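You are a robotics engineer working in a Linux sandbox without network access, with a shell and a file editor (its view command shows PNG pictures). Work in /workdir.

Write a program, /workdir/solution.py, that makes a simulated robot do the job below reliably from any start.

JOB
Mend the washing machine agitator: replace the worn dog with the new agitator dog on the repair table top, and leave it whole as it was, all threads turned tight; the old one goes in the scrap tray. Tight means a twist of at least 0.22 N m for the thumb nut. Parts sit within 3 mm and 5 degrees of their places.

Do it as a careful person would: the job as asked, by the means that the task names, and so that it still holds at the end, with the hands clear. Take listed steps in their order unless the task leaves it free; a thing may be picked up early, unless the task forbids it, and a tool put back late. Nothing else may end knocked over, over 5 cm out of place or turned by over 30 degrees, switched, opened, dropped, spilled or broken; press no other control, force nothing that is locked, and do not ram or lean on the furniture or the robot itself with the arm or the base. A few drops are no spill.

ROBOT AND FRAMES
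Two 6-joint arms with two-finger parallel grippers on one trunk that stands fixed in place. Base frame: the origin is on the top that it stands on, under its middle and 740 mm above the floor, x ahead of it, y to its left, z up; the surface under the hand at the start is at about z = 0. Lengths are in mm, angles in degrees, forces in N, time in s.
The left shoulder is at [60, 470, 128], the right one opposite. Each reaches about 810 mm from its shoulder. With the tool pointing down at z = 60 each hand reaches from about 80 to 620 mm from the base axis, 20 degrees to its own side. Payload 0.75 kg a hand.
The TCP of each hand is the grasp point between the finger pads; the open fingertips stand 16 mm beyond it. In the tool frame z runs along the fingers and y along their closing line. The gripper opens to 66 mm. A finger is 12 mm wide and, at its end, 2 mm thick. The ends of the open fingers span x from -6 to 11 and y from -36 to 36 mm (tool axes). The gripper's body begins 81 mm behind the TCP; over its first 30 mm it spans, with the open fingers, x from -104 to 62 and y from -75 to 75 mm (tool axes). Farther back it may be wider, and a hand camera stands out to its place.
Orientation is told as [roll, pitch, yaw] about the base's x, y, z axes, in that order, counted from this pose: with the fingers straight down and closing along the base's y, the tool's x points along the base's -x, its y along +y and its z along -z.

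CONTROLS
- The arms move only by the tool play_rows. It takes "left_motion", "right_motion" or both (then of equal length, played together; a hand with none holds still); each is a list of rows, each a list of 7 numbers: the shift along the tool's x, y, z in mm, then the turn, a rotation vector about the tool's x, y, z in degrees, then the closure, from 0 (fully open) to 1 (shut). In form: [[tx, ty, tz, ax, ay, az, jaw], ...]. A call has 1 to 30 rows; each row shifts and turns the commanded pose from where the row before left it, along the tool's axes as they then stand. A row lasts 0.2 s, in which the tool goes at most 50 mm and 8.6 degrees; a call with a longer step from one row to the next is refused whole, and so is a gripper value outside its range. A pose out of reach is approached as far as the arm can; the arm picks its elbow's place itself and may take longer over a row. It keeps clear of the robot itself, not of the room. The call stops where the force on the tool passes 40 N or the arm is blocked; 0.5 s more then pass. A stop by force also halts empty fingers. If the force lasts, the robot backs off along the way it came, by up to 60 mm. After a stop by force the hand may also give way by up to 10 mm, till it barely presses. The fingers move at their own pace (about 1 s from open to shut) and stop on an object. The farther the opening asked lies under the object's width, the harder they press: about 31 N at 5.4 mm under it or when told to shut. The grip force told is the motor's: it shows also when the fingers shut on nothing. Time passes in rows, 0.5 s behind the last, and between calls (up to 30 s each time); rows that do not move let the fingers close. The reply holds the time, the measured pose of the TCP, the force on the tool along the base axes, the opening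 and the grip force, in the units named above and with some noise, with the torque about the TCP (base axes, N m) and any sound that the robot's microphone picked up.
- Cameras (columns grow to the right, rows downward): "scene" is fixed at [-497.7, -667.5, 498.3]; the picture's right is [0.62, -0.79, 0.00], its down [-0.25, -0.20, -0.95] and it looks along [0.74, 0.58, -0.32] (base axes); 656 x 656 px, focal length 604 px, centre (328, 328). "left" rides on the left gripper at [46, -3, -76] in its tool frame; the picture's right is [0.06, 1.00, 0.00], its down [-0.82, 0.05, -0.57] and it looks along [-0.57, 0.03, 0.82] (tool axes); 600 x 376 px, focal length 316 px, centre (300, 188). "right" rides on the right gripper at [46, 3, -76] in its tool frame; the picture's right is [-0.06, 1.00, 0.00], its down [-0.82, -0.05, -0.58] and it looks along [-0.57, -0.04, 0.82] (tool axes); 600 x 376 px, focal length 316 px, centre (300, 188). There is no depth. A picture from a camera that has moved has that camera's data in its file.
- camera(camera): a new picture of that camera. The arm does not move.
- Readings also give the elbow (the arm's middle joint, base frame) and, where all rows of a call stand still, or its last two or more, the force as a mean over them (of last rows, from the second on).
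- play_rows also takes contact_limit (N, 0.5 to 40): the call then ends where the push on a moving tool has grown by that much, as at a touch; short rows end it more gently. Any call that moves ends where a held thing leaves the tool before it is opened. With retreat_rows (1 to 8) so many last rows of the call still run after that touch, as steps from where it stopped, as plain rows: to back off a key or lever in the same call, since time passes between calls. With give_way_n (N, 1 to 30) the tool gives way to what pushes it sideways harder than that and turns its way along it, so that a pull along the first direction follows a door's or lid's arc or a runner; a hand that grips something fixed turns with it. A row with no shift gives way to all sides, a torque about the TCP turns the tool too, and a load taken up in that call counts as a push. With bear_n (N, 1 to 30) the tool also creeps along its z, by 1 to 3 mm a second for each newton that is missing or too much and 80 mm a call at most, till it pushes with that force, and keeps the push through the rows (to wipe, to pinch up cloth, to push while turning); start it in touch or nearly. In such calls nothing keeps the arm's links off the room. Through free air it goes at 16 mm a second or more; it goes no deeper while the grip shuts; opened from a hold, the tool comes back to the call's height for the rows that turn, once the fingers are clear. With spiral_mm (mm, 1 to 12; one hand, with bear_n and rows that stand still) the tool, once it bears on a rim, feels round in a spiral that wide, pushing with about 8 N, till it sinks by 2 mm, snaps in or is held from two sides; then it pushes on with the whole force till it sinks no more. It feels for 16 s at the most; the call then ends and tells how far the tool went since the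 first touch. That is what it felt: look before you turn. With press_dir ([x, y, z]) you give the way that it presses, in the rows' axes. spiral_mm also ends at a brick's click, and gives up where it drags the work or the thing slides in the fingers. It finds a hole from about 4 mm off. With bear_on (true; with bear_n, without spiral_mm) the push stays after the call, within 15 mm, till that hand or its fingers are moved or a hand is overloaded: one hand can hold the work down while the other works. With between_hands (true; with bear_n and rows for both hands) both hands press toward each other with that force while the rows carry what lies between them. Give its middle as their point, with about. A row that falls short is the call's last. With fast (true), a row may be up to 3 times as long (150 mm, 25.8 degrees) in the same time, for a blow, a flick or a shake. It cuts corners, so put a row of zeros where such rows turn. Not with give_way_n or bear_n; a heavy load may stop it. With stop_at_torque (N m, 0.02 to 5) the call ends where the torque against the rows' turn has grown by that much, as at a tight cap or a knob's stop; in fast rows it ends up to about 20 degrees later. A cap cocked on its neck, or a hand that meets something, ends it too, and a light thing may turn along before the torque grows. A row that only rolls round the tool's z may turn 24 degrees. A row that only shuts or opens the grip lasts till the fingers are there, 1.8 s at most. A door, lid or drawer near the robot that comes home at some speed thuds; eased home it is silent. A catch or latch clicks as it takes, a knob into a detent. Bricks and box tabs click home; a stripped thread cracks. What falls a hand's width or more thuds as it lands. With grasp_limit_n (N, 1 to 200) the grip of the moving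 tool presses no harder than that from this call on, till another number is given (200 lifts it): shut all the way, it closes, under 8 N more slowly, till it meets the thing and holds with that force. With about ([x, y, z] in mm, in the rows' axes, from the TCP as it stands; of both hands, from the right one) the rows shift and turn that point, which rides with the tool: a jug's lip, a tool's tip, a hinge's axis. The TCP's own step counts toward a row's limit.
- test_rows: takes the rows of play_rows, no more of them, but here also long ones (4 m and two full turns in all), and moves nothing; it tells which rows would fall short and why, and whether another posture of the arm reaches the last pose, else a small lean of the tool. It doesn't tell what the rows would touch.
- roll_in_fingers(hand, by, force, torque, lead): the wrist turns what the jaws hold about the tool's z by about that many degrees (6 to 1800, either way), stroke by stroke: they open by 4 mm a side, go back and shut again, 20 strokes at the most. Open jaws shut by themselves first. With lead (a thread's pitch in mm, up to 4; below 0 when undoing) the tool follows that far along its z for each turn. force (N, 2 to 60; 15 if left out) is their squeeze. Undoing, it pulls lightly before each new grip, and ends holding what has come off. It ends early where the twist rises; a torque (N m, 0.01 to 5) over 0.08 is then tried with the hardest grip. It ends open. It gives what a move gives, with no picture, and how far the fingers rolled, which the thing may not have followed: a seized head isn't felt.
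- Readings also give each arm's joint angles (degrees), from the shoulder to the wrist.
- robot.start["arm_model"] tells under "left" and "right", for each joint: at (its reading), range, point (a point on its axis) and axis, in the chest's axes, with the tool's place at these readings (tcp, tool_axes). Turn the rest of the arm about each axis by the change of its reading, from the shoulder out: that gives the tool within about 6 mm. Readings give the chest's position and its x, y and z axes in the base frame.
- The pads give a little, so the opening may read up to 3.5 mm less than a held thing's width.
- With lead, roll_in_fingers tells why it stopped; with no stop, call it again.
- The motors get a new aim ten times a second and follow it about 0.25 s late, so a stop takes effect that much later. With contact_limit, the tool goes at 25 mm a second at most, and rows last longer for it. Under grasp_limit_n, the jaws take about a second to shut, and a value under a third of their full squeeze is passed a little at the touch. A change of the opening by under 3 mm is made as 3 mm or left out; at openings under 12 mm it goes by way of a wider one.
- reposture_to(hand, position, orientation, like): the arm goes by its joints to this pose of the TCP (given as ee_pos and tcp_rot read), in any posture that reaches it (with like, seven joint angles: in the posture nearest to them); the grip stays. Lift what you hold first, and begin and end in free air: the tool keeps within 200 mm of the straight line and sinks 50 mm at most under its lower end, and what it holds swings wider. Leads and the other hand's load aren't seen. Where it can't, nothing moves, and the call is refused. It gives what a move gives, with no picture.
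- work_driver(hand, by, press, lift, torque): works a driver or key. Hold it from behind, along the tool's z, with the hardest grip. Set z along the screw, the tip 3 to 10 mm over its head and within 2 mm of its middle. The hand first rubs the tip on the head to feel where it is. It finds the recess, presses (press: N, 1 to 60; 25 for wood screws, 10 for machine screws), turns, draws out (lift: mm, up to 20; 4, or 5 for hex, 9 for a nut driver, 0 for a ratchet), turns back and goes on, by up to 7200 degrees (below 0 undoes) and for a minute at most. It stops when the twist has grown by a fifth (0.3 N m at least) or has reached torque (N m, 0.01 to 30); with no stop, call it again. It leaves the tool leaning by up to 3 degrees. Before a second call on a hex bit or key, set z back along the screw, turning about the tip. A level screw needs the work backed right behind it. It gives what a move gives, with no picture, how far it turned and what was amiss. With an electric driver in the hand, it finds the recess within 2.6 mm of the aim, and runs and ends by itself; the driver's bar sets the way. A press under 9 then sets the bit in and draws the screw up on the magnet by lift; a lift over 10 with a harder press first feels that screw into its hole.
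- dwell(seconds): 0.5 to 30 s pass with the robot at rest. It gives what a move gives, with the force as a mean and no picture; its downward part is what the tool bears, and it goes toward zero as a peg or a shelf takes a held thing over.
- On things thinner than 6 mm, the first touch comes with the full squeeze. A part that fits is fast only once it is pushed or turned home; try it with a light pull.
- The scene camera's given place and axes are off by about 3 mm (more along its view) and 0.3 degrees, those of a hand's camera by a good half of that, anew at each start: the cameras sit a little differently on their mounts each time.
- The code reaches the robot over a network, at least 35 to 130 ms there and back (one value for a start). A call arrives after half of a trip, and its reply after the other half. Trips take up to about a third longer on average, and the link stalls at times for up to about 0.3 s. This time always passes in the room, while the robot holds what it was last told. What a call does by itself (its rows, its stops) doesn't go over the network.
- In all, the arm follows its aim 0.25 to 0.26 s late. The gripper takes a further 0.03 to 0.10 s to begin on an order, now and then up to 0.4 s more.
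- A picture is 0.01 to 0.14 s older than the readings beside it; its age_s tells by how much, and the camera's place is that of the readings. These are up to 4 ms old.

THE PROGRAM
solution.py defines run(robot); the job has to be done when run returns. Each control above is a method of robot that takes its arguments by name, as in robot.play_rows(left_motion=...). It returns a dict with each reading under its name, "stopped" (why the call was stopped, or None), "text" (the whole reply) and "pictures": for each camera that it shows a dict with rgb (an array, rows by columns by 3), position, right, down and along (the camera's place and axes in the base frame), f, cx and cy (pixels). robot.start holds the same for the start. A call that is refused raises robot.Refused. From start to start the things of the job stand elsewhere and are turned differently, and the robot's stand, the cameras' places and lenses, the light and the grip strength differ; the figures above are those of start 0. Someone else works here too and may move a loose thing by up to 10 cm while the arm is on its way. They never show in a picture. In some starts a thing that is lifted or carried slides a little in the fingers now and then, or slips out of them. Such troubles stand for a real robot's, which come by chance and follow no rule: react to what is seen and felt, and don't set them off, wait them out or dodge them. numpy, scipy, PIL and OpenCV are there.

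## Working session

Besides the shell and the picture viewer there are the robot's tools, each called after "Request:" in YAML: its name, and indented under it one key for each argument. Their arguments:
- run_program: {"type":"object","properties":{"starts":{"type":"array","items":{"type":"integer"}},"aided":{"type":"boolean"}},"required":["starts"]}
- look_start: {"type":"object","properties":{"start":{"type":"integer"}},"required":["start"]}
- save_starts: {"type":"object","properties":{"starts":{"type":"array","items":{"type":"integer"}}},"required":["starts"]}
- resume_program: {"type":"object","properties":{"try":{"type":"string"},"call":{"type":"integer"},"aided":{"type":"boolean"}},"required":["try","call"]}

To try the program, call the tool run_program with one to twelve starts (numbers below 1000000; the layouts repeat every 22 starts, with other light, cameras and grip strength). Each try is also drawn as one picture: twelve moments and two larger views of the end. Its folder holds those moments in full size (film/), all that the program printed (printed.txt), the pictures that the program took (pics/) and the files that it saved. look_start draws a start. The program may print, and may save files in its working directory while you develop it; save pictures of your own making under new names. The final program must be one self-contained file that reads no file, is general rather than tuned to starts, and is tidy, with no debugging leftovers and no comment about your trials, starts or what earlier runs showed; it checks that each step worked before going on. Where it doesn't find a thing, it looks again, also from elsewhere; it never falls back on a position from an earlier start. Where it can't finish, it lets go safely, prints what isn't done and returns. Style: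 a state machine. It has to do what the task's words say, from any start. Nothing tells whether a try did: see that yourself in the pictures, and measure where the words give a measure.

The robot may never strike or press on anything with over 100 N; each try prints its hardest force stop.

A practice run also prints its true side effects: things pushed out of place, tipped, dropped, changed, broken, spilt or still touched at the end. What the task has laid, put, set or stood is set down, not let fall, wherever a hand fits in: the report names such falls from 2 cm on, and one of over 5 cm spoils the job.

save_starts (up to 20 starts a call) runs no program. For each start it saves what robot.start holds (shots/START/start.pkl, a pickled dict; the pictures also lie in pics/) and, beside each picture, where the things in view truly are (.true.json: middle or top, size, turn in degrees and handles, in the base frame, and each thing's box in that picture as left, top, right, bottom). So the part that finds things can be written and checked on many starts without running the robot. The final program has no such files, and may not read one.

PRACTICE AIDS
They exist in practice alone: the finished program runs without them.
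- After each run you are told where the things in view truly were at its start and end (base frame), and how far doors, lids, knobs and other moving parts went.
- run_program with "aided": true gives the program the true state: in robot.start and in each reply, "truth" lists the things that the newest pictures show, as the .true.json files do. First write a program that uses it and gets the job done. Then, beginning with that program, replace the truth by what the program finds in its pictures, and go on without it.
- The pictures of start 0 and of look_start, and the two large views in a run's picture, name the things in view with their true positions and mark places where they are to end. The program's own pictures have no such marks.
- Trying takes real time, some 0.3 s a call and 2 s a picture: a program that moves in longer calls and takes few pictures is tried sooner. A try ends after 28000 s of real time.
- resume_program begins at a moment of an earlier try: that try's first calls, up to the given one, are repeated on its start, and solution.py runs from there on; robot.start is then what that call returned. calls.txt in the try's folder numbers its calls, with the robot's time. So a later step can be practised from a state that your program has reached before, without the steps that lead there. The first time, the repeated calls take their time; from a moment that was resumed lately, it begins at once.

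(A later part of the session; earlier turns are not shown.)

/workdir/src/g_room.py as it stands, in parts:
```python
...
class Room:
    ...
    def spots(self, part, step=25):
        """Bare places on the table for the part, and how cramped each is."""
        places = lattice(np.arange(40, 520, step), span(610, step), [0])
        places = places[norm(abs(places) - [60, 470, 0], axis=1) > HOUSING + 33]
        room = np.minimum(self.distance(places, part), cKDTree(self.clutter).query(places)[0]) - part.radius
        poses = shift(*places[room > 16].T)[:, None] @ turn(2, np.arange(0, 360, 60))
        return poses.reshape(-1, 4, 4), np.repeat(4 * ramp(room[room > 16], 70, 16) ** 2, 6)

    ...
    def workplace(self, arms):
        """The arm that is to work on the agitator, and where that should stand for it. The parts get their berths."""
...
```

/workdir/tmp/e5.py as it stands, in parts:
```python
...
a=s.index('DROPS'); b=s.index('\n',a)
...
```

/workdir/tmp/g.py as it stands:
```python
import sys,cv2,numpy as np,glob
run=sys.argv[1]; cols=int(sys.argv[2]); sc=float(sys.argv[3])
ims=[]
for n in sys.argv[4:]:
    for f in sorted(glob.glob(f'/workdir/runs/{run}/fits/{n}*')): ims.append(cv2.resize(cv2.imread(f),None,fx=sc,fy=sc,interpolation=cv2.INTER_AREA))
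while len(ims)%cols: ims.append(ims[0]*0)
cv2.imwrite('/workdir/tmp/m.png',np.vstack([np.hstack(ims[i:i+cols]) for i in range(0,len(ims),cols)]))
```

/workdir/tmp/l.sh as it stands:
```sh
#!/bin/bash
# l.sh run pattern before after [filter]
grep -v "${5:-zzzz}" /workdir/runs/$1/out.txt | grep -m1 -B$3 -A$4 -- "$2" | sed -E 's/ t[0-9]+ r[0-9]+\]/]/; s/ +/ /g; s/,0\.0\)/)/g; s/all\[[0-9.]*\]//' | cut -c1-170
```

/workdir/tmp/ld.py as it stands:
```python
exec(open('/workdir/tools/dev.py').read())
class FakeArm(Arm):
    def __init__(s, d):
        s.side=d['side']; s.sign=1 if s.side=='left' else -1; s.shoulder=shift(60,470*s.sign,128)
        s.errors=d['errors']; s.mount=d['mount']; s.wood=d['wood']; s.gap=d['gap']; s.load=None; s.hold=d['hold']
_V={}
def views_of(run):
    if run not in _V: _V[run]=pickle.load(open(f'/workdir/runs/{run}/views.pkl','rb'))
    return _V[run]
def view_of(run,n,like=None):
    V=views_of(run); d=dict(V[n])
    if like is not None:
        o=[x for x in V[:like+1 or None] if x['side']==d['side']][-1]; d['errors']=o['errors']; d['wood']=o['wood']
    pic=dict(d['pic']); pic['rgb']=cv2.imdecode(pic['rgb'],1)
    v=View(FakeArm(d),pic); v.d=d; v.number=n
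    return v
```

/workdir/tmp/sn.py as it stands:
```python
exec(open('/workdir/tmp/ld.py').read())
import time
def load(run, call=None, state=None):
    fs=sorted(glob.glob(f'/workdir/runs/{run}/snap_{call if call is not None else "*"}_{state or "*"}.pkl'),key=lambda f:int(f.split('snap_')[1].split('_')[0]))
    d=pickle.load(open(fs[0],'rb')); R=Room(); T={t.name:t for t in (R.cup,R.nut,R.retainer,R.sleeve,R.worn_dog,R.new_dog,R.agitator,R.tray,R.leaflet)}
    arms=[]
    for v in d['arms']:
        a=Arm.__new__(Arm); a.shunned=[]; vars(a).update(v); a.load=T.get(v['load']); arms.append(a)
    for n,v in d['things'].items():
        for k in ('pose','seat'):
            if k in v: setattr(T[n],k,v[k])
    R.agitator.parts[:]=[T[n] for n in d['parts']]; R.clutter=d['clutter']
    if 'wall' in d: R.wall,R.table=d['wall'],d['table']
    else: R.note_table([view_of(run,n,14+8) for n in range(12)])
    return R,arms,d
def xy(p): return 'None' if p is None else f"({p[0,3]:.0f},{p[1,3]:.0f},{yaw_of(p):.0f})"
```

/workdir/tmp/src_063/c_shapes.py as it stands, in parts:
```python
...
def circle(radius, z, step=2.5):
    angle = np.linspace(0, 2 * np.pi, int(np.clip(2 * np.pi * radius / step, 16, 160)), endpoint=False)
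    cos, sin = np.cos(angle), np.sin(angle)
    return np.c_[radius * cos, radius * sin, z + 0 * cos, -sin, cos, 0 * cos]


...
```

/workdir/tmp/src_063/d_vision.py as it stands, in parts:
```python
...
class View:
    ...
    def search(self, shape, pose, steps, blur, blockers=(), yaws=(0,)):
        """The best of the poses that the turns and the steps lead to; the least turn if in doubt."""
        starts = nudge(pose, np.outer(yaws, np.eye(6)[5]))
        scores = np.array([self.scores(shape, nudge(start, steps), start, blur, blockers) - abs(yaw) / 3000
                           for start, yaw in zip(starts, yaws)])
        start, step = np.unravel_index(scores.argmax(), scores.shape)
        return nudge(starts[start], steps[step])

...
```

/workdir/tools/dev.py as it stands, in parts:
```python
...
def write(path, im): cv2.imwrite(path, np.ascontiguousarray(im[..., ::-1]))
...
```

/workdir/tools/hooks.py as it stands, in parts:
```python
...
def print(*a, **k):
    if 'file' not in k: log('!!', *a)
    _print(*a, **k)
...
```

Request:
run_program:
  starts: [0,1,2,3,4,5,6,7,8,9,12,13]
  aided: true

```text
start 0: the program ran to its end; ended at 845 s after 466 calls; force stops 0; side effects: sk kit tipped; sk kit was pushed out of place; picture: runs/064_start0/film.png
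truly, at the start (base frame, mm): agitator base middle [199.0, -99.0, 105.0], turned -104.0 degrees; thrust ring middle [199.0, -99.0, 57.0], turned -104.0 degrees; agitator dog middle [39.0, -170.0, 11.0], turned 13.0 degrees; auger sleeve middle [199.0, -99.0, 108.0], turned -104.0 degrees; retainer plate middle [199.0, -99.0, 166.0], turned -104.0 degrees; softener cup middle [199.0, -99.0, 198.0], turned -104.0 degrees; scrap top [191.0, 164.0, 4.0], turned -56.0 degrees; leaflet middle [507.0, -301.0, 133.0], turned -91.0 degrees; washer parts box middle [530.0, 420.0, 40.0], turned -78.0 degrees
truly, at the end (base frame, mm): agitator base middle [261.0, -142.0, 105.0], turned -105.0 degrees; thrust ring middle [261.0, -142.0, 58.0], turned -105.0 degrees; agitator dog middle [39.0, -170.0, 11.0], turned 13.0 degrees; auger sleeve middle [261.0, -142.0, 108.0], turned -105.0 degrees; retainer plate middle [261.0, -142.0, 166.0], turned -105.0 degrees; thumb nut middle [77.0, 37.0, 17.0], turned -162.0 degrees; softener cup middle [387.0, -602.0, 37.0], turned 167.0 degrees; scrap top [191.0, 164.0, 4.0], turned -56.0 degrees; leaflet middle [507.0, -301.0, 133.0], turned -91.0 degrees
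While trying to take off the cup: the cup is stuck.
While trying to take off the cup: the cup is stuck.
While trying to take off the cup: the cup is stuck.
While trying to take off the cup: the cup has left the fingers.
While trying to unscrew the nut: the nut has left the fingers.
While trying to unscrew the nut: the nut is not where it was.
While trying to unscrew the nut: the nut is not where it was.
While trying to unscrew the nut: the nut is not where it was.
While trying to unscrew the nut: no hand can bring the nut to its place.
While trying to unscrew the nut: the nut is not where it was.
Not done: unscrew the nut; take off the retainer; take off the sleeve; put the worn dog in the scrap tray; set in the new dog; put on the sleeve; put on the retainer; screw the nut tight; press on the cup; slide the agitator back.

start 1: the program ran to its end; ended at 625 s after 339 calls; force stops 0; side effects: none; picture: runs/064_start1/film.png
truly, at the start (base frame, mm): agitator base middle [142.0, 231.0, 105.0], turned -90.0 degrees; thrust ring middle [142.0, 231.0, 57.0], turned -90.0 degrees; auger sleeve middle [142.0, 231.0, 108.0], turned -90.0 degrees; retainer plate middle [142.0, 231.0, 166.0], turned -90.0 degrees; softener cup middle [142.0, 231.0, 198.0], turned -90.0 degrees; scrap top [253.0, 484.0, 4.0], turned -64.0 degrees; scrap tray middle [253.0, 484.0, 11.0], turned -64.0 degrees; leaflet middle [411.0, -129.0, 133.0], turned -75.0 degrees
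truly, at the end (base frame, mm): agitator base middle [204.0, 223.0, 105.0], turned -91.0 degrees; thrust ring middle [204.0, 223.0, 58.0], turned -91.0 degrees; agitator dog middle [52.0, -67.0, 11.0], turned -149.0 degrees; auger sleeve middle [204.0, 223.0, 108.0], turned -91.0 degrees; retainer plate middle [204.0, 223.0, 166.0], turned -91.0 degrees; thumb nut middle [265.0, 123.0, 13.0], turned -62.0 degrees; softener cup middle [388.0, 192.0, 37.0], turned 92.0 degrees; scrap top [253.0, 484.0, 4.0], turned -64.0 degrees; scrap tray middle [253.0, 484.0, 11.0], turned -64.0 degrees
While trying to take off the cup: the cup has left the fingers.
While trying to unscrew the nut: the nut has left the fingers.
While trying to unscrew the nut: no hand can bring the nut to its place.
While trying to unscrew the nut: no hand can bring the nut to its place.
While trying to unscrew the nut: no hand can bring the nut to its place.
While trying to unscrew the nut: no hand can bring the nut to its place.
While trying to unscrew the nut: no hand can bring the nut to its place.
Not done: unscrew the nut; take off the retainer; take off the sleeve; put the worn dog in the scrap tray; set in the new dog; put on the sleeve; put on the retainer; screw the nut tight; press on the cup; slide the agitator back.

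start 2: the program ran to its end; ended at 559 s after 287 calls; force stops 0; side effects: sk kit was pushed out of place; picture: runs/064_start2/film.png
truly, at the start (base frame, mm): agitator base middle [86.0, -255.0, 105.0], turned -90.0 degrees; thrust ring middle [86.0, -255.0, 57.0], turned -90.0 degrees; agitator dog middle [237.0, -472.0, 11.0], turned 92.0 degrees; auger sleeve middle [86.0, -255.0, 108.0], turned -90.0 degrees; retainer plate middle [86.0, -255.0, 166.0], turned -90.0 degrees; softener cup middle [86.0, -255.0, 198.0], turned -90.0 degrees; scrap top [129.0, 3.0, 4.0], turned -93.0 degrees; leaflet middle [395.0, -541.0, 133.0], turned -80.0 degrees; washer parts box middle [480.0, 320.0, 40.0], turned -78.0 degrees
truly, at the end (base frame, mm): agitator base middle [174.0, -260.0, 105.0], turned -90.0 degrees; thrust ring middle [174.0, -260.0, 58.0], turned -90.0 degrees; agitator dog middle [237.0, -472.0, 11.0], turned 92.0 degrees; auger sleeve middle [174.0, -260.0, 108.0], turned -90.0 degrees; retainer plate middle [174.0, -260.0, 166.0], turned -90.0 degrees; softener cup middle [442.0, -43.0, 37.0], turned 149.0 degrees; scrap top [129.0, 3.0, 4.0], turned -93.0 degrees; leaflet middle [395.0, -541.0, 133.0], turned -80.0 degrees
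While trying to unscrew the nut: the nut has left the fingers.
While trying to unscrew the nut: the nut is not where it was.
While trying to unscrew the nut: the nut is not where it was.
While trying to unscrew the nut: no hand can bring the nut to its place.
While trying to unscrew the nut: the nut is not where it was.
While trying to unscrew the nut: no hand can bring the nut to its place.
Not done: unscrew the nut; take off the retainer; take off the sleeve; put the worn dog in the scrap tray; set in the new dog; put on the sleeve; put on the retainer; screw the nut tight; press on the cup; slide the agitator back.

start 3: the program ran to its end; ended at 1291 s after 562 calls; force stops 0; side effects: none; picture: runs/064_start3/film.png
truly, at the start (base frame, mm): agitator base middle [103.0, 222.0, 105.0], turned -113.0 degrees; thrust ring middle [103.0, 222.0, 57.0], turned -113.0 degrees; agitator dog middle [271.0, -76.0, 11.0], turned -169.0 degrees; auger sleeve middle [103.0, 222.0, 108.0], turned -113.0 degrees; retainer plate middle [103.0, 222.0, 166.0], turned -113.0 degrees; softener cup middle [103.0, 222.0, 198.0], turned -113.0 degrees; scrap top [260.0, 537.0, 4.0], turned -111.0 degrees; leaflet middle [420.0, -197.0, 133.0], turned -97.0 degrees; scrap tray middle [260.0, 537.0, 11.0], turned -111.0 degrees
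truly, at the end (base frame, mm): agitator base middle [201.0, 186.0, 105.0], turned -113.0 degrees; thrust ring middle [201.0, 186.0, 58.0], turned -114.0 degrees; agitator dog middle [592.0, 93.0, 8.0], turned -177.0 degrees; auger sleeve middle [180.0, 178.0, 168.0], turned -125.0 degrees; retainer plate middle [418.0, 470.0, 10.0], turned 17.0 degrees; thumb nut middle [282.0, 328.0, 9.0], turned 103.0 degrees; softener cup middle [496.0, 592.0, 37.0], turned 67.0 degrees; scrap top [260.0, 537.0, 4.0], turned -111.0 degrees; scrap tray middle [260.0, 537.0, 11.0], turned -111.0 degrees; leaflet middle [420.0, -197.0, 133.0], turned -97.0 degrees
While trying to unscrew the nut: the nut has left the fingers.
While trying to unscrew the nut: the nut is not where it was.
While trying to take off the retainer: the retainer has left the fingers.
While trying to take off the sleeve: the sleeve has left the fingers.
While trying to put the worn dog in the scrap tray: the agitator is not where it was.
While trying to put the worn dog in the scrap tray: the agitator cannot be found.
While trying to put the worn dog in the scrap tray: the agitator cannot be found.
While trying to put the worn dog in the scrap tray: the agitator cannot be found.
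While trying to put the worn dog in the scrap tray: the agitator cannot be found.
While trying to put the worn dog in the scrap tray: the agitator cannot be found.
Not done: put the worn dog in the scrap tray; set in the new dog; put on the sleeve; put on the retainer; screw the nut tight; press on the cup; slide the agitator back.

start 4: the program ran to its end; ended at 1190 s after 491 calls; force stops 0; side effects: none; picture: runs/064_start4/film.png
truly, at the start (base frame, mm): agitator base middle [131.0, -230.0, 105.0], turned -128.0 degrees; thrust ring middle [131.0, -230.0, 57.0], turned -128.0 degrees; auger sleeve middle [131.0, -230.0, 108.0], turned -128.0 degrees; retainer plate middle [131.0, -230.0, 166.0], turned -128.0 degrees; softener cup middle [131.0, -230.0, 198.0], turned -128.0 degrees; scrap top [146.0, 127.0, 4.0], turned -123.0 degrees; leaflet middle [441.0, -528.0, 133.0], turned -92.0 degrees; washer parts box middle [530.0, 320.0, 40.0], turned -78.0 degrees
truly, at the end (base frame, mm): agitator base middle [206.0, -251.0, 105.0], turned -127.0 degrees; thrust ring middle [205.0, -252.0, 58.0], turned -127.0 degrees; agitator dog middle [276.0, -449.0, 11.0], turned 84.0 degrees; auger sleeve middle [205.0, -252.0, 108.0], turned -127.0 degrees; retainer plate middle [46.0, -271.0, 10.0], turned -134.0 degrees; thumb nut middle [261.0, -25.0, 9.0], turned -75.0 degrees; softener cup middle [389.0, -46.0, 37.0], turned 167.0 degrees; scrap top [146.0, 127.0, 4.0], turned -123.0 degrees; leaflet middle [441.0, -528.0, 133.0], turned -92.0 degrees
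While trying to take off the retainer: the retainer has left the fingers.
While trying to take off the retainer: the retainer cannot be found.
While trying to take off the retainer: the retainer cannot be found.
While trying to take off the retainer: the retainer cannot be found.
While trying to take off the retainer: the retainer cannot be found.
While trying to take off the retainer: the retainer cannot be found.
Not done: take off the retainer; take off the sleeve; put the worn dog in the scrap tray; set in the new dog; put on the sleeve; put on the retainer; screw the nut tight; press on the cup; slide the agitator back.

start 5: the program ran to its end; ended at 1212 s after 498 calls; force stops 0; side effects: none; picture: runs/064_start5/film.png
truly, at the start (base frame, mm): agitator base middle [107.0, -213.0, 105.0], turned -58.0 degrees; thrust ring middle [107.0, -213.0, 57.0], turned -58.0 degrees; agitator dog middle [270.0, -486.0, 11.0], turned -122.0 degrees; auger sleeve middle [107.0, -213.0, 108.0], turned -58.0 degrees; retainer plate middle [107.0, -213.0, 166.0], turned -58.0 degrees; softener cup middle [107.0, -213.0, 198.0], turned -58.0 degrees; scrap top [204.0, 95.0, 4.0], turned -87.0 degrees; leaflet middle [440.0, -599.0, 133.0], turned -90.0 degrees; washer parts box middle [530.0, 320.0, 40.0], turned -78.0 degrees
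truly, at the end (base frame, mm): agitator base middle [207.0, -216.0, 105.0], turned -58.0 degrees; agitator dog middle [270.0, -486.0, 11.0], turned -122.0 degrees; auger sleeve middle [208.0, -216.0, 108.0], turned -58.0 degrees; retainer plate middle [46.0, -226.0, 10.0], turned -57.0 degrees; thumb nut middle [293.0, -351.0, 9.0], turned -121.0 degrees; softener cup middle [368.0, -96.0, 37.0], turned -177.0 degrees; scrap top [204.0, 95.0, 4.0], turned -87.0 degrees; leaflet middle [440.0, -599.0, 133.0], turned -90.0 degrees; washer parts box middle [530.0, 320.0, 40.0], turned -78.0 degrees
While trying to take off the retainer: the retainer has left the fingers.
While trying to take off the retainer: the retainer cannot be found.
While trying to take off the retainer: the retainer cannot be found.
While trying to take off the retainer: the retainer cannot be found.
While trying to take off the retainer: the retainer cannot be found.
While trying to take off the retainer: the retainer cannot be found.
Not done: take off the retainer; take off the sleeve; put the worn dog in the scrap tray; set in the new dog; put on the sleeve; put on the retainer; screw the nut tight; press on the cup; slide the agitator back.

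start 6: the program ran to its end; ended at 1655 s after 744 calls; force stops 0; side effects: ag dog3 on the floor; picture: runs/064_start6/film.png
truly, at the start (base frame, mm): agitator base middle [249.0, 17.0, 105.0], turned -87.0 degrees; thrust ring middle [249.0, 17.0, 57.0], turned -87.0 degrees; agitator dog middle [158.0, -273.0, 11.0], turned 50.0 degrees; auger sleeve middle [249.0, 17.0, 108.0], turned -87.0 degrees; retainer plate middle [249.0, 17.0, 166.0], turned -87.0 degrees; softener cup middle [249.0, 17.0, 198.0], turned -87.0 degrees; scrap top [371.0, 261.0, 4.0], turned -129.0 degrees; leaflet middle [409.0, -355.0, 133.0], turned -90.0 degrees; scrap tray middle [371.0, 261.0, 11.0], turned -129.0 degrees
truly, at the end (base frame, mm): agitator base middle [243.0, 72.0, 105.0], turned -87.0 degrees; thrust ring middle [243.0, 71.0, 58.0], turned -87.0 degrees; dog carrier middle [243.0, 72.0, 113.0], turned -97.0 degrees; agitator dog middle [239.0, 44.0, 123.0], turned -98.0 degrees; agitator dog middle [238.0, 86.0, 129.0], turned 131.0 degrees; auger sleeve middle [284.0, 450.0, 48.0], turned -24.0 degrees; retainer plate middle [188.0, 298.0, 10.0], turned -86.0 degrees; worn dog middle [377.0, 256.0, 15.0], turned 141.0 degrees; scrap top [371.0, 261.0, 4.0], turned -129.0 degrees; leaflet middle [409.0, -355.0, 133.0], turned -90.0 degrees; scrap tray middle [371.0, 261.0, 11.0], turned -129.0 degrees
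While trying to take off the sleeve: the sleeve has left the fingers.
While trying to put the worn dog in the scrap tray: the worn dog has left the fingers.
While trying to set in the new dog: the new dog has left the fingers.
While trying to set in the new dog: the new dog cannot be found.
While trying to set in the new dog: the new dog was missed by the fingers.
While trying to set in the new dog: the new dog cannot be found.
While trying to set in the new dog: the new dog cannot be found.
While trying to set in the new dog: the new dog cannot be found.
Not done: set in the new dog; put on the sleeve; put on the retainer; screw the nut tight; press on the cup; slide the agitator back.

start 7: the program ran to its end; ended at 732 s after 459 calls; force stops 0; side effects: none; picture: runs/064_start7/film.png
truly, at the start (base frame, mm): agitator base middle [203.0, 244.0, 105.0], turned -55.0 degrees; thrust ring middle [203.0, 244.0, 57.0], turned -55.0 degrees; agitator dog middle [212.0, -98.0, 11.0], turned 154.0 degrees; auger sleeve middle [203.0, 244.0, 108.0], turned -55.0 degrees; retainer plate middle [203.0, 244.0, 166.0], turned -55.0 degrees; softener cup middle [203.0, 244.0, 198.0], turned -55.0 degrees; scrap top [270.0, 486.0, 4.0], turned -80.0 degrees; scrap tray middle [270.0, 486.0, 11.0], turned -80.0 degrees; leaflet middle [429.0, -154.0, 133.0], turned -98.0 degrees
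truly, at the end (base frame, mm): agitator base middle [202.0, 246.0, 105.0], turned -55.0 degrees; thrust ring middle [202.0, 245.0, 58.0], turned -55.0 degrees; dog carrier middle [202.0, 246.0, 113.0], turned -54.0 degrees; agitator dog middle [218.0, 223.0, 123.0], turned -54.0 degrees; agitator dog middle [225.0, 262.0, 123.0], turned 36.0 degrees; agitator dog middle [186.0, 268.0, 123.0], turned 126.0 degrees; agitator dog middle [5.0, 141.0, 9.0], turned -24.0 degrees; auger sleeve middle [437.0, 300.0, 48.0], turned 4.0 degrees; retainer plate middle [437.0, 475.0, 10.0], turned 5.0 degrees; thumb nut middle [361.0, 600.0, 9.0], turned 119.0 degrees; softener cup middle [488.0, 601.0, 37.0], turned 65.0 degrees; worn dog middle [268.0, 486.0, 15.0], turned -169.0 degrees; scrap top [270.0, 486.0, 4.0], turned -80.0 degrees
While trying to take off the sleeve: the sleeve has left the fingers.
While trying to put the worn dog in the scrap tray: the worn dog has left the fingers.
While trying to set in the new dog: the new dog has left the fingers.

start 8: the program ran to its end; ended at 679 s after 454 calls; force stops 0; side effects: none; picture: runs/064_start8/film.png
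truly, at the start (base frame, mm): agitator base middle [166.0, 186.0, 105.0], turned -106.0 degrees; thrust ring middle [166.0, 186.0, 57.0], turned -106.0 degrees; agitator dog middle [140.0, 11.0, 11.0], turned 71.0 degrees; auger sleeve middle [166.0, 186.0, 108.0], turned -106.0 degrees; retainer plate middle [166.0, 186.0, 166.0], turned -106.0 degrees; softener cup middle [166.0, 186.0, 198.0], turned -106.0 degrees; scrap top [364.0, 425.0, 4.0], turned -63.0 degrees; scrap tray middle [364.0, 425.0, 11.0], turned -63.0 degrees
truly, at the end (base frame, mm): agitator base middle [175.0, 229.0, 105.0], turned -107.0 degrees; thrust ring middle [175.0, 230.0, 58.0], turned -107.0 degrees; dog carrier middle [175.0, 229.0, 113.0], turned -107.0 degrees; agitator dog middle [167.0, 203.0, 123.0], turned -107.0 degrees; agitator dog middle [202.0, 221.0, 123.0], turned -17.0 degrees; agitator dog middle [183.0, 256.0, 123.0], turned 73.0 degrees; agitator dog middle [152.0, 236.0, 124.0], turned 163.0 degrees; auger sleeve middle [256.0, 598.0, 48.0], turned 14.0 degrees; retainer plate middle [506.0, 527.0, 10.0], turned 74.0 degrees; thumb nut middle [507.0, 327.0, 9.0], turned 75.0 degrees; worn dog middle [363.0, 425.0, 15.0], turned 178.0 degrees; scrap top [364.0, 425.0, 4.0], turned -63.0 degrees
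While trying to put the worn dog in the scrap tray: the worn dog has left the fingers.
While trying to set in the new dog: the new dog has left the fingers.

start 9: the program ran to its end; ended at 871 s after 553 calls; force stops 0; side effects: none; picture: runs/064_start9/film.png
truly, at the start (base frame, mm): agitator base middle [197.0, -115.0, 105.0], turned -95.0 degrees; thrust ring middle [197.0, -115.0, 57.0], turned -95.0 degrees; agitator dog middle [200.0, -362.0, 11.0], turned -146.0 degrees; auger sleeve middle [197.0, -115.0, 108.0], turned -95.0 degrees; retainer plate middle [197.0, -115.0, 166.0], turned -95.0 degrees; softener cup middle [197.0, -115.0, 198.0], turned -95.0 degrees; scrap top [212.0, 225.0, 4.0], turned -107.0 degrees; leaflet middle [443.0, -407.0, 133.0], turned -87.0 degrees; washer parts box middle [530.0, 420.0, 40.0], turned -78.0 degrees; scrap tray middle [212.0, 225.0, 11.0], turned -107.0 degrees
truly, at the end (base frame, mm): agitator base middle [260.0, -97.0, 105.0], turned -95.0 degrees; thrust ring middle [261.0, -98.0, 58.0], turned -95.0 degrees; dog carrier middle [260.0, -97.0, 113.0], turned -96.0 degrees; agitator dog middle [257.0, -125.0, 123.0], turned -96.0 degrees; agitator dog middle [288.0, -100.0, 123.0], turned -6.0 degrees; agitator dog middle [262.0, -69.0, 123.0], turned 84.0 degrees; agitator dog middle [233.0, -94.0, 123.0], turned 174.0 degrees; auger sleeve middle [244.0, -599.0, 48.0], turned 144.0 degrees; retainer plate middle [466.0, -73.0, 10.0], turned -96.0 degrees; thumb nut middle [168.0, -249.0, 9.0], turned 19.0 degrees; softener cup middle [267.0, -449.0, 37.0], turned -155.0 degrees; worn dog middle [211.0, 225.0, 15.0], turned 45.0 degrees; scrap top [212.0, 225.0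, 4.0], turned -107.0 degrees; scrap tray middle [212.0, 225.0, 11.0], turned -107.0 degrees; leaflet middle [443.0, -407.0, 133.0], turned -87.0 degrees
While trying to put the worn dog in the scrap tray: the worn dog has left the fingers.
While trying to set in the new dog: the new dog has left the fingers.

start 12: the program ran to its end; ended at 688 s after 335 calls; force stops 0; side effects: ag nut on the floor; sk kit was pushed out of place; picture: runs/064_start12/film.png
truly, at the start (base frame, mm): agitator base middle [195.0, 7.0, 105.0], turned -106.0 degrees; thrust ring middle [195.0, 7.0, 57.0], turned -106.0 degrees; agitator dog middle [235.0, -280.0, 11.0], turned 149.0 degrees; auger sleeve middle [195.0, 7.0, 108.0], turned -106.0 degrees; retainer plate middle [195.0, 7.0, 166.0], turned -106.0 degrees; softener cup middle [195.0, 7.0, 198.0], turned -106.0 degrees; scrap top [313.0, 289.0, 4.0], turned -83.0 degrees; scrap tray middle [313.0, 289.0, 11.0], turned -83.0 degrees; leaflet middle [448.0, -371.0, 133.0], turned -91.0 degrees
truly, at the end (base frame, mm): agitator base middle [273.0, 91.0, 105.0], turned -105.0 degrees; thrust ring middle [273.0, 91.0, 58.0], turned -105.0 degrees; agitator dog middle [235.0, -280.0, 11.0], turned 149.0 degrees; auger sleeve middle [273.0, 91.0, 108.0], turned -105.0 degrees; retainer plate middle [273.0, 91.0, 166.0], turned -105.0 degrees; softener cup middle [81.0, -181.0, 37.0], turned -102.0 degrees; leaflet middle [448.0, -371.0, 133.0], turned -91.0 degrees; scrap tray middle [313.0, 289.0, 11.0], turned -83.0 degrees
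While trying to take off the cup: the cup has left the fingers.
While trying to unscrew the nut: the nut has left the fingers.
While trying to unscrew the nut: the nut is not where it was.
While trying to unscrew the nut: the left arm was stopped: out of reach.
While trying to unscrew the nut: no hand can bring the nut to its place.
While trying to unscrew the nut: the nut is not where it was.
While trying to unscrew the nut: no hand can bring the nut to its place.
Not done: unscrew the nut; take off the retainer; take off the sleeve; put the worn dog in the scrap tray; set in the new dog; put on the sleeve; put on the retainer; screw the nut tight; press on the cup; slide the agitator back.

start 13: the program ran to its end; ended at 322 s after 99 calls; force stops 0; side effects: none; picture: runs/064_start13/film.png
truly, at the start (base frame, mm): agitator base middle [131.0, -220.0, 105.0], turned -118.0 degrees; thrust ring middle [131.0, -220.0, 57.0], turned -118.0 degrees; agitator dog middle [240.0, -414.0, 11.0], turned -165.0 degrees; auger sleeve middle [131.0, -220.0, 108.0], turned -118.0 degrees; retainer plate middle [131.0, -220.0, 166.0], turned -118.0 degrees; softener cup middle [131.0, -220.0, 198.0], turned -118.0 degrees; scrap top [251.0, 28.0, 4.0], turned -64.0 degrees; leaflet middle [412.0, -406.0, 133.0], turned -85.0 degrees; washer parts box middle [530.0, 320.0, 40.0], turned -78.0 degrees
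truly, at the end (base frame, mm): agitator base middle [131.0, -220.0, 105.0], turned -118.0 degrees; thrust ring middle [131.0, -220.0, 57.0], turned -118.0 degrees; agitator dog middle [240.0, -414.0, 11.0], turned -165.0 degrees; auger sleeve middle [131.0, -220.0, 108.0], turned -118.0 degrees; retainer plate middle [131.0, -220.0, 166.0], turned -118.0 degrees; softener cup middle [131.0, -220.0, 198.0], turned -118.0 degrees; scrap top [251.0, 28.0, 4.0], turned -64.0 degrees; leaflet middle [412.0, -406.0, 133.0], turned -85.0 degrees; washer parts box middle [530.0, 320.0, 40.0], turned -78.0 degrees
While trying to find the other things on the table: there is no place where a hand can work on the agitator.
While trying to find the other things on the table: there is no place where a hand can work on the agitator.
While trying to find the other things on the table: there is no place where a hand can work on the agitator.
While trying to find the other things on the table: there is no place where a hand can work on the agitator.
While trying to find the other things on the table: there is no place where a hand can work on the agitator.
While trying to find the other things on the table: there is no place where a hand can work on the agitator.
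Not done: find the other things on the table; take off the cup; slide the agitator to where a hand can work on it; unscrew the nut; take off the retainer; take off the sleeve; put the worn dog in the scrap tray; set in the new dog; put on the sleeve; put on the retainer; screw the nut tight; press on the cup; slide the agitator back.
```

```bash
cd /workdir; tmp/l.sh 064_start13 '!!' 14 3 'fly\|settle'; grep -h "workplace" runs/*_start13/out.txt runs/*_start35/out.txt runs/*_start101/out.txt runs/*_start211/out.txt runs/*_start299/out.txt 2>/dev/null | cut -c1-220; ls runs/064_start13/snap*
```

```text
[34] add -> True right (115.9,-213.2,0.0|-0.0) T(131,-220,0|-118,0) #14 e0.79 c0.70 all[0.63, 0.79] [-0.16 -0.01 0.07 4.85 2.16 0.41 3.09 -0.21 -0.22]
[37] add -> True right (115.6,-213.5,0.0|-0.0) T(131,-220,0|-118,0) #15 e0.80 c0.65 all[0.8, 0.8] [-0.17 -0.09 0.25 4.86 2.09 0.35 2.94 -0.28 -0.62]
[40] add -> True left (117.5,-214.0,0.0|-0.0) T(131,-220,0|-118,0) #16 e0.77 c0.69 all[0.76, 0.77] [-1.61 -0.15 -0.46 1.09 0.29 -1.3 0.66 -0.51 2.88]
[42] add -> True left (128.8,-217.2,0.0|-0.0) T(131,-220,0|-118,0) #17 e0.75 c0.53 all[0.75, 0.75] [-0.65 0.53 -0.79 1.06 0.08 -1.06 -1.32 -0.03 1.05]
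[44] add -> True left (135.0,-218.9,0.0|-0.0) T(131,-220,0|-118,0) #18 e0.75 c0.67 all[0.75, 0.75] [-0.28 0.6 -0.17 1.1 -0.78 -0.9 0.09 0.39 -1.62]
[46] add -> True left (138.8,-220.0,0.0|-0.0) T(131,-220,0|-118,0) #19 e0.79 c0.67 all[0.79, 0.79] [-0.02 0.86 -0.45 1.09 -0.76 -0.89 0.65 -0.15 -1.54]
[46] STATE SURVEY cpu 13 mem 288
[46] survey 
[46] locate leaflet
[50] sight leaflet (400.0,-380.0,0.0|-90.0) 117.0 -> True (404.4,-428.1,-0.3|-88.6) T(412,-406,0|-85,0) #20 e0.67 c0.76 
[50] locate scrap tray
[53] sight scrap tray (265.0,16.2,0.0|120.0) 44.5 -> True (256.5,29.0,-1.7|116.3) T(251,28,0|-64,0) #21 e0.80 c0.73 
[53] locate new dog
[56] sight new dog (236.0,-424.0,0.0|-0.0) 18.0 -> True (234.8,-420.8,0.0|-167.3) T(240,-414,0|-165,0) #22 e0.81 c0.93 all[0.58, 0.57, 0.81, 0.54]
[56] !! While trying to find the other things on the table: there is no place where a hand can work on the agitator.
[56] STATE SURVEY cpu 18 mem 288
[56] survey 
[56] locate leaflet
[56 t150 r279]  workplace  -> right (174.3,-268.7,0.0|-0.0,0.0) sleeve(215.0,-600.0,0.0|-120.0,0.0) retainer(365.0,-100.0,0.0|-0.0,0.0) nut(265.0,-125.0,0.0|-0.0,0.0) cup(465.0,-75.0,0.0|-120.0,0.0)
[56 t150 r257]  workplace  -> right (178.3,-270.2,0.0|-0.0,0.0) sleeve(215.0,-600.0,0.0|-120.0,0.0) retainer(340.0,-125.0,0.0|-0.0,0.0) nut(440.0,-100.0,0.0|-0.0,0.0) cup(390.0,-25.0,0.0|-120.0,0.0)
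[56 t151 r214]  workplace  -> right (177.6,-269.6,0.0|-0.0,0.0) worn dogNone sleeve(215.0,-600.0,0.0|-120.0,0.0) retainer(365.0,-100.0,0.0|-0.0,0.0) nut(265.0,-125.0,0.0|-0.0,0.0) cup(465.0,-75.0,0.0|-120.0,0.0)
[54 t148 r270]  workplace  -> right (168.0,-258.3,0.0|-0.0,0.0) sleeve(215.0,-600.0,0.0|-120.0,0.0) retainer(365.0,-100.0,0.0|-0.0,0.0) nut(265.0,-125.0,0.0|-0.0,0.0) cup(465.0,-75.0,0.0|180.0,0.0)
[56 t146 r243]  workplace  -> right (176.8,-269.6,0.0|-0.0,0.0) worn dogNone sleeve(215.0,-600.0,0.0|-120.0,0.0) retainer(365.0,-100.0,0.0|-0.0,0.0) nut(265.0,-125.0,0.0|-0.0,0.0) cup(465.0,-75.0,0.0|-120.0,0.0)
runs/064_start13/snap_0_CALIBRATE.pkl
runs/064_start13/snap_46_SURVEY.pkl
runs/064_start13/snap_56_SURVEY.pkl
runs/064_start13/snap_64_SURVEY.pkl
runs/064_start13/snap_72_SURVEY.pkl
runs/064_start13/snap_80_SURVEY.pkl
runs/064_start13/snap_88_SURVEY.pkl
```

```bash
cd /workdir && grep -h "sight  leaflet" runs/064_start13/out.txt runs/0[345]*_start13/out.txt runs/*_start35/out.txt runs/*_start101/out.txt | cut -c1-150; grep -c . /dev/null; python3 tmp/g.py 064_start13 2 0.6 020 023; python3 - <<'E'
import glob,re,numpy as np
rows=[]
for f in sorted(glob.glob('/workdir/runs/0[456]*/out.txt')):
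    m=re.search(r'sight  leaflet.*?-> True \((\S+?),(\S+?),(\S+?)\|(\S+?),.*?T\((\S+?),(\S+?),\S+?\|(\S+?),.*? e(\S+) c(\S+)',open(f).read())
    if m:
        v=np.array(m.groups(),float); c,s=np.cos(np.radians(v[6])),np.sin(np.radians(v[6])); d=np.array([[c,s],[-s,c]])@(v[:2]-v[4:6])
        rows.append((f.split('/')[-2],d.round(),round(v[3]-v[6],1),v[7]))
print(len(rows)); 
for r in rows:
    if abs(r[1]).max()>10 or abs(r[2])>2.5 or r[3]<0.7: print(*r)
E
```

```text
[50 t129 r191]   sight  leaflet (400.0,-380.0,0.0|-90.0,0.0) 117.0 -> True (404.4,-428.1,-0.3|-88.6,0.0) T(412,-406,0|-85,0) #20 e0.67 c0.76 all[0.67]
[58 t160 r240]   sight  leaflet (400.0,-420.0,0.0|-90.0,0.0) 117.0 -> True (403.5,-428.4,-0.3|-88.6,0.0) T(412,-406,0|-85,0) #23 e0.62 c0.77 all[0.62]
[66 t192 r291]   sight  leaflet (400.0,-420.0,0.0|-90.0,0.0) 117.0 -> True (403.4,-428.4,-0.2|-88.5,0.0) T(412,-406,0|-85,0) #26 e0.65 c0.76 all[0.65]
[74 t225 r335]   sight  leaflet (400.0,-420.0,0.0|-90.0,0.0) 117.0 -> True (403.5,-428.3,-0.2|-88.5,0.0) T(412,-406,0|-85,0) #29 e0.65 c0.78 all[0.65]
[82 t258 r376]   sight  leaflet (400.0,-420.0,0.0|-90.0,0.0) 117.0 -> True (403.7,-428.6,-0.1|-88.5,0.0) T(412,-406,0|-85,0) #32 e0.68 c0.77 all[0.68]
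[90 t292 r415]   sight  leaflet (400.0,-420.0,0.0|-90.0,0.0) 117.0 -> True (403.5,-427.8,-0.3|-88.5,0.0) T(412,-406,0|-85,0) #35 e0.61 c0.79 all[0.61]
[50 t128 r218]   sight  leaflet (400.0,-380.0,0.0|-90.0,0.0) 117.0 1.0 -> True (405.2,-427.8,-0.3|-88.4,0.0) T(412,-406,0|-85,0) #20 e0.63 c0.77 all[0
[50 t129 r176]   sight  leaflet (400.0,-380.0,0.0|-90.0,0.0) 117.0 1.0 -> True (404.9,-426.4,-0.2|-88.3,0.0) T(412,-406,0|-85,0) #20 e0.63 c0.76 all[0
[48 t126 r228]   sight  leaflet (400.0,-400.0,0.0|-90.0,0.0) 117.0 -> True (402.8,-414.6,-0.4|-85.9,0.0) T(412,-406,0|-85,0) #20 e0.62 c0.72 all[0.62]
[50 t124 r205]   sight  leaflet (400.0,-380.0,0.0|-90.0,0.0) 117.0 1.0 -> True (405.0,-425.6,-0.2|-88.2,0.0) T(412,-406,0|-85,0) #20 e0.61 c0.75 all[0
0
57
045_start105 [-3. -9.] -7.9 0.67
045_start112 [10. -9.] -1.1 0.61
045_start113 [-1. -0.] -0.6 0.6
045_start114 [-2.  8.] 1.1 0.6
045_start117 [2. 3.] -0.5 0.59
045_start118 [ 3. 10.] -0.2 0.66
045_start119 [ 6. -2.] -1.4 0.63
045_start120 [-7.  9.] -0.1 0.62
045_start121 [1. 4.] -0.4 0.67
052_start0 [-3.  5.] 0.4 0.59
052_start1 [-3.  0.] 0.4 0.58
052_start10 [-4.  6.] -0.5 0.46
052_start16 [-32.  15.] 4.3 0.47
052_start3 [-1. -1.] -0.7 0.51
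052_start4 [-3.  9.] 0.8 0.6
052_start7 [3. 1.] -0.9 0.52
052_start9 [ 6. -0.] -1.3 0.58
054_start301 [-7.  2.] 0.3 0.53
054_start302 [-11.  13.] 0.1 0.5
054_start303 [-118.  120.] -41.4 0.41
054_start304 [ 9. -7.] -1.1 0.62
054_start305 [-1.  6.] -1.0 0.5
054_start308 [-2.  4.] 0.5 0.54
054_start309 [-2. -1.] 0.4 0.62
054_start311 [-1. -2.] -0.6 0.52
063_start408 [-0.  2.] -0.3 0.63
063_start414 [ 7. -6.] -1.0 0.65
063_start434 [-9. 11.] 1.4 0.65
063_start436 [ 7. -6.] -1.2 0.66
063_start451 [-5. 11.] -5.5 0.56
063_start454 [-13.   6.] 0.6 0.52
063_start478 [-27.  17.] 1.9 0.63
063_start487 [-2. -1.] -0.9 0.61
063_start491 [ 6. -2.] -1.7 0.62
064_start0 [-4.  5.] 0.4 0.59
064_start1 [-1. -0.] 0.2 0.62
064_start12 [-3.  3.] 0.0 0.59
064_start13 [21. -9.] -3.6 0.67
064_start3 [-2. -2.] -0.8 0.57
064_start4 [-1.  8.] 0.8 0.59
064_start7 [3. 3.] -0.4 0.62
064_start8 [ 4. 11.] -0.2 0.75
064_start9 [6. 0.] -1.1 0.6
```

View /workdir/tmp/m.png

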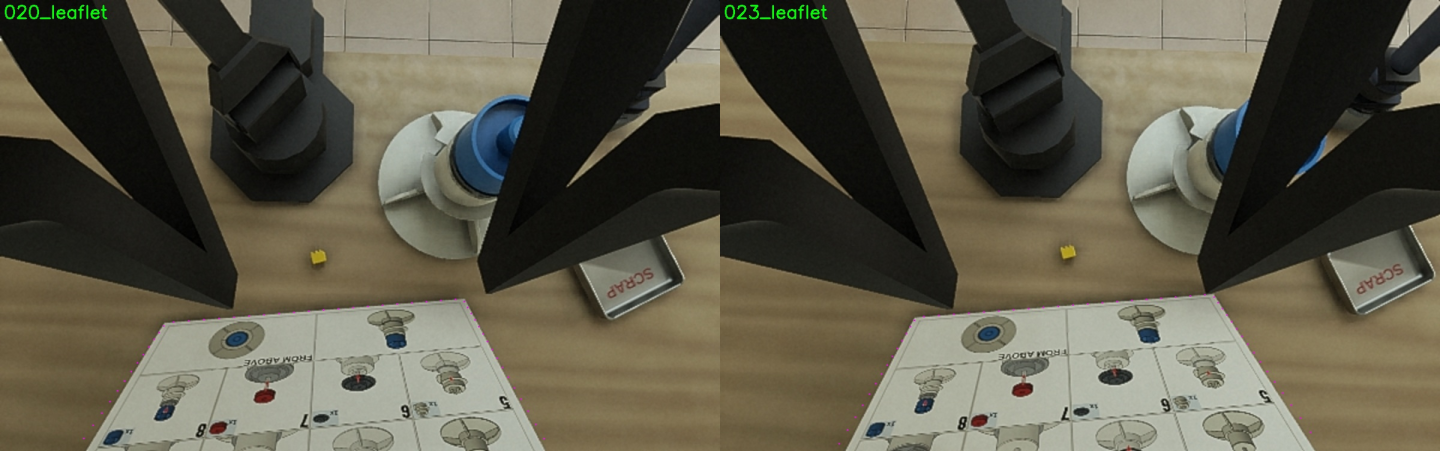

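```bash
cd /workdir && cat > tmp/w1.py <<'E'
exec(open('/workdir/tmp/sn.py').read())
import sys
R,arms,d=load('064_start13',56)
print(R.wall,len(R.clutter),xy(R.agitator.pose),xy(R.new_dog.pose),xy(R.tray.pose),xy(R.leaflet.pose))
for n in ('hauling','rehearse'):
    def mk(f,n):
        def g(s,*a):
            try: r=f(s,*a); print(n,getattr(a[1],'name',None) or a[1].side,xy(a[2]),round(r[0],1)); return r
            except Blocked as e: print(n,getattr(a[1],'name',None) or a[1].side,xy(a[2]),e); raise
        return g
    setattr(Room,n,mk(getattr(Room,n),n))
try: print(R.workplace(arms))
except Failure as e: print(e)
im=np.full((720,420,3),255,np.uint8)
for p in R.clutter: cv2.circle(im,(int((p[0]+60)/2),int((700-p[1])/2)),3,(0,0,0),-1)
for p in R.spots(R.sleeve)[0]: cv2.circle(im,(int((p[0,3]+60)/2),int((700-p[1,3])/2)),2,(255,0,0),-1)
write('/workdir/tmp/m.png',im)
E
python3 tmp/w1.py
```

```text
630.0 1154 (139,-220,-0) (235,-421,-167) (256,29,116) (404,-428,-89)
there is no place where a hand can work on the agitator
```

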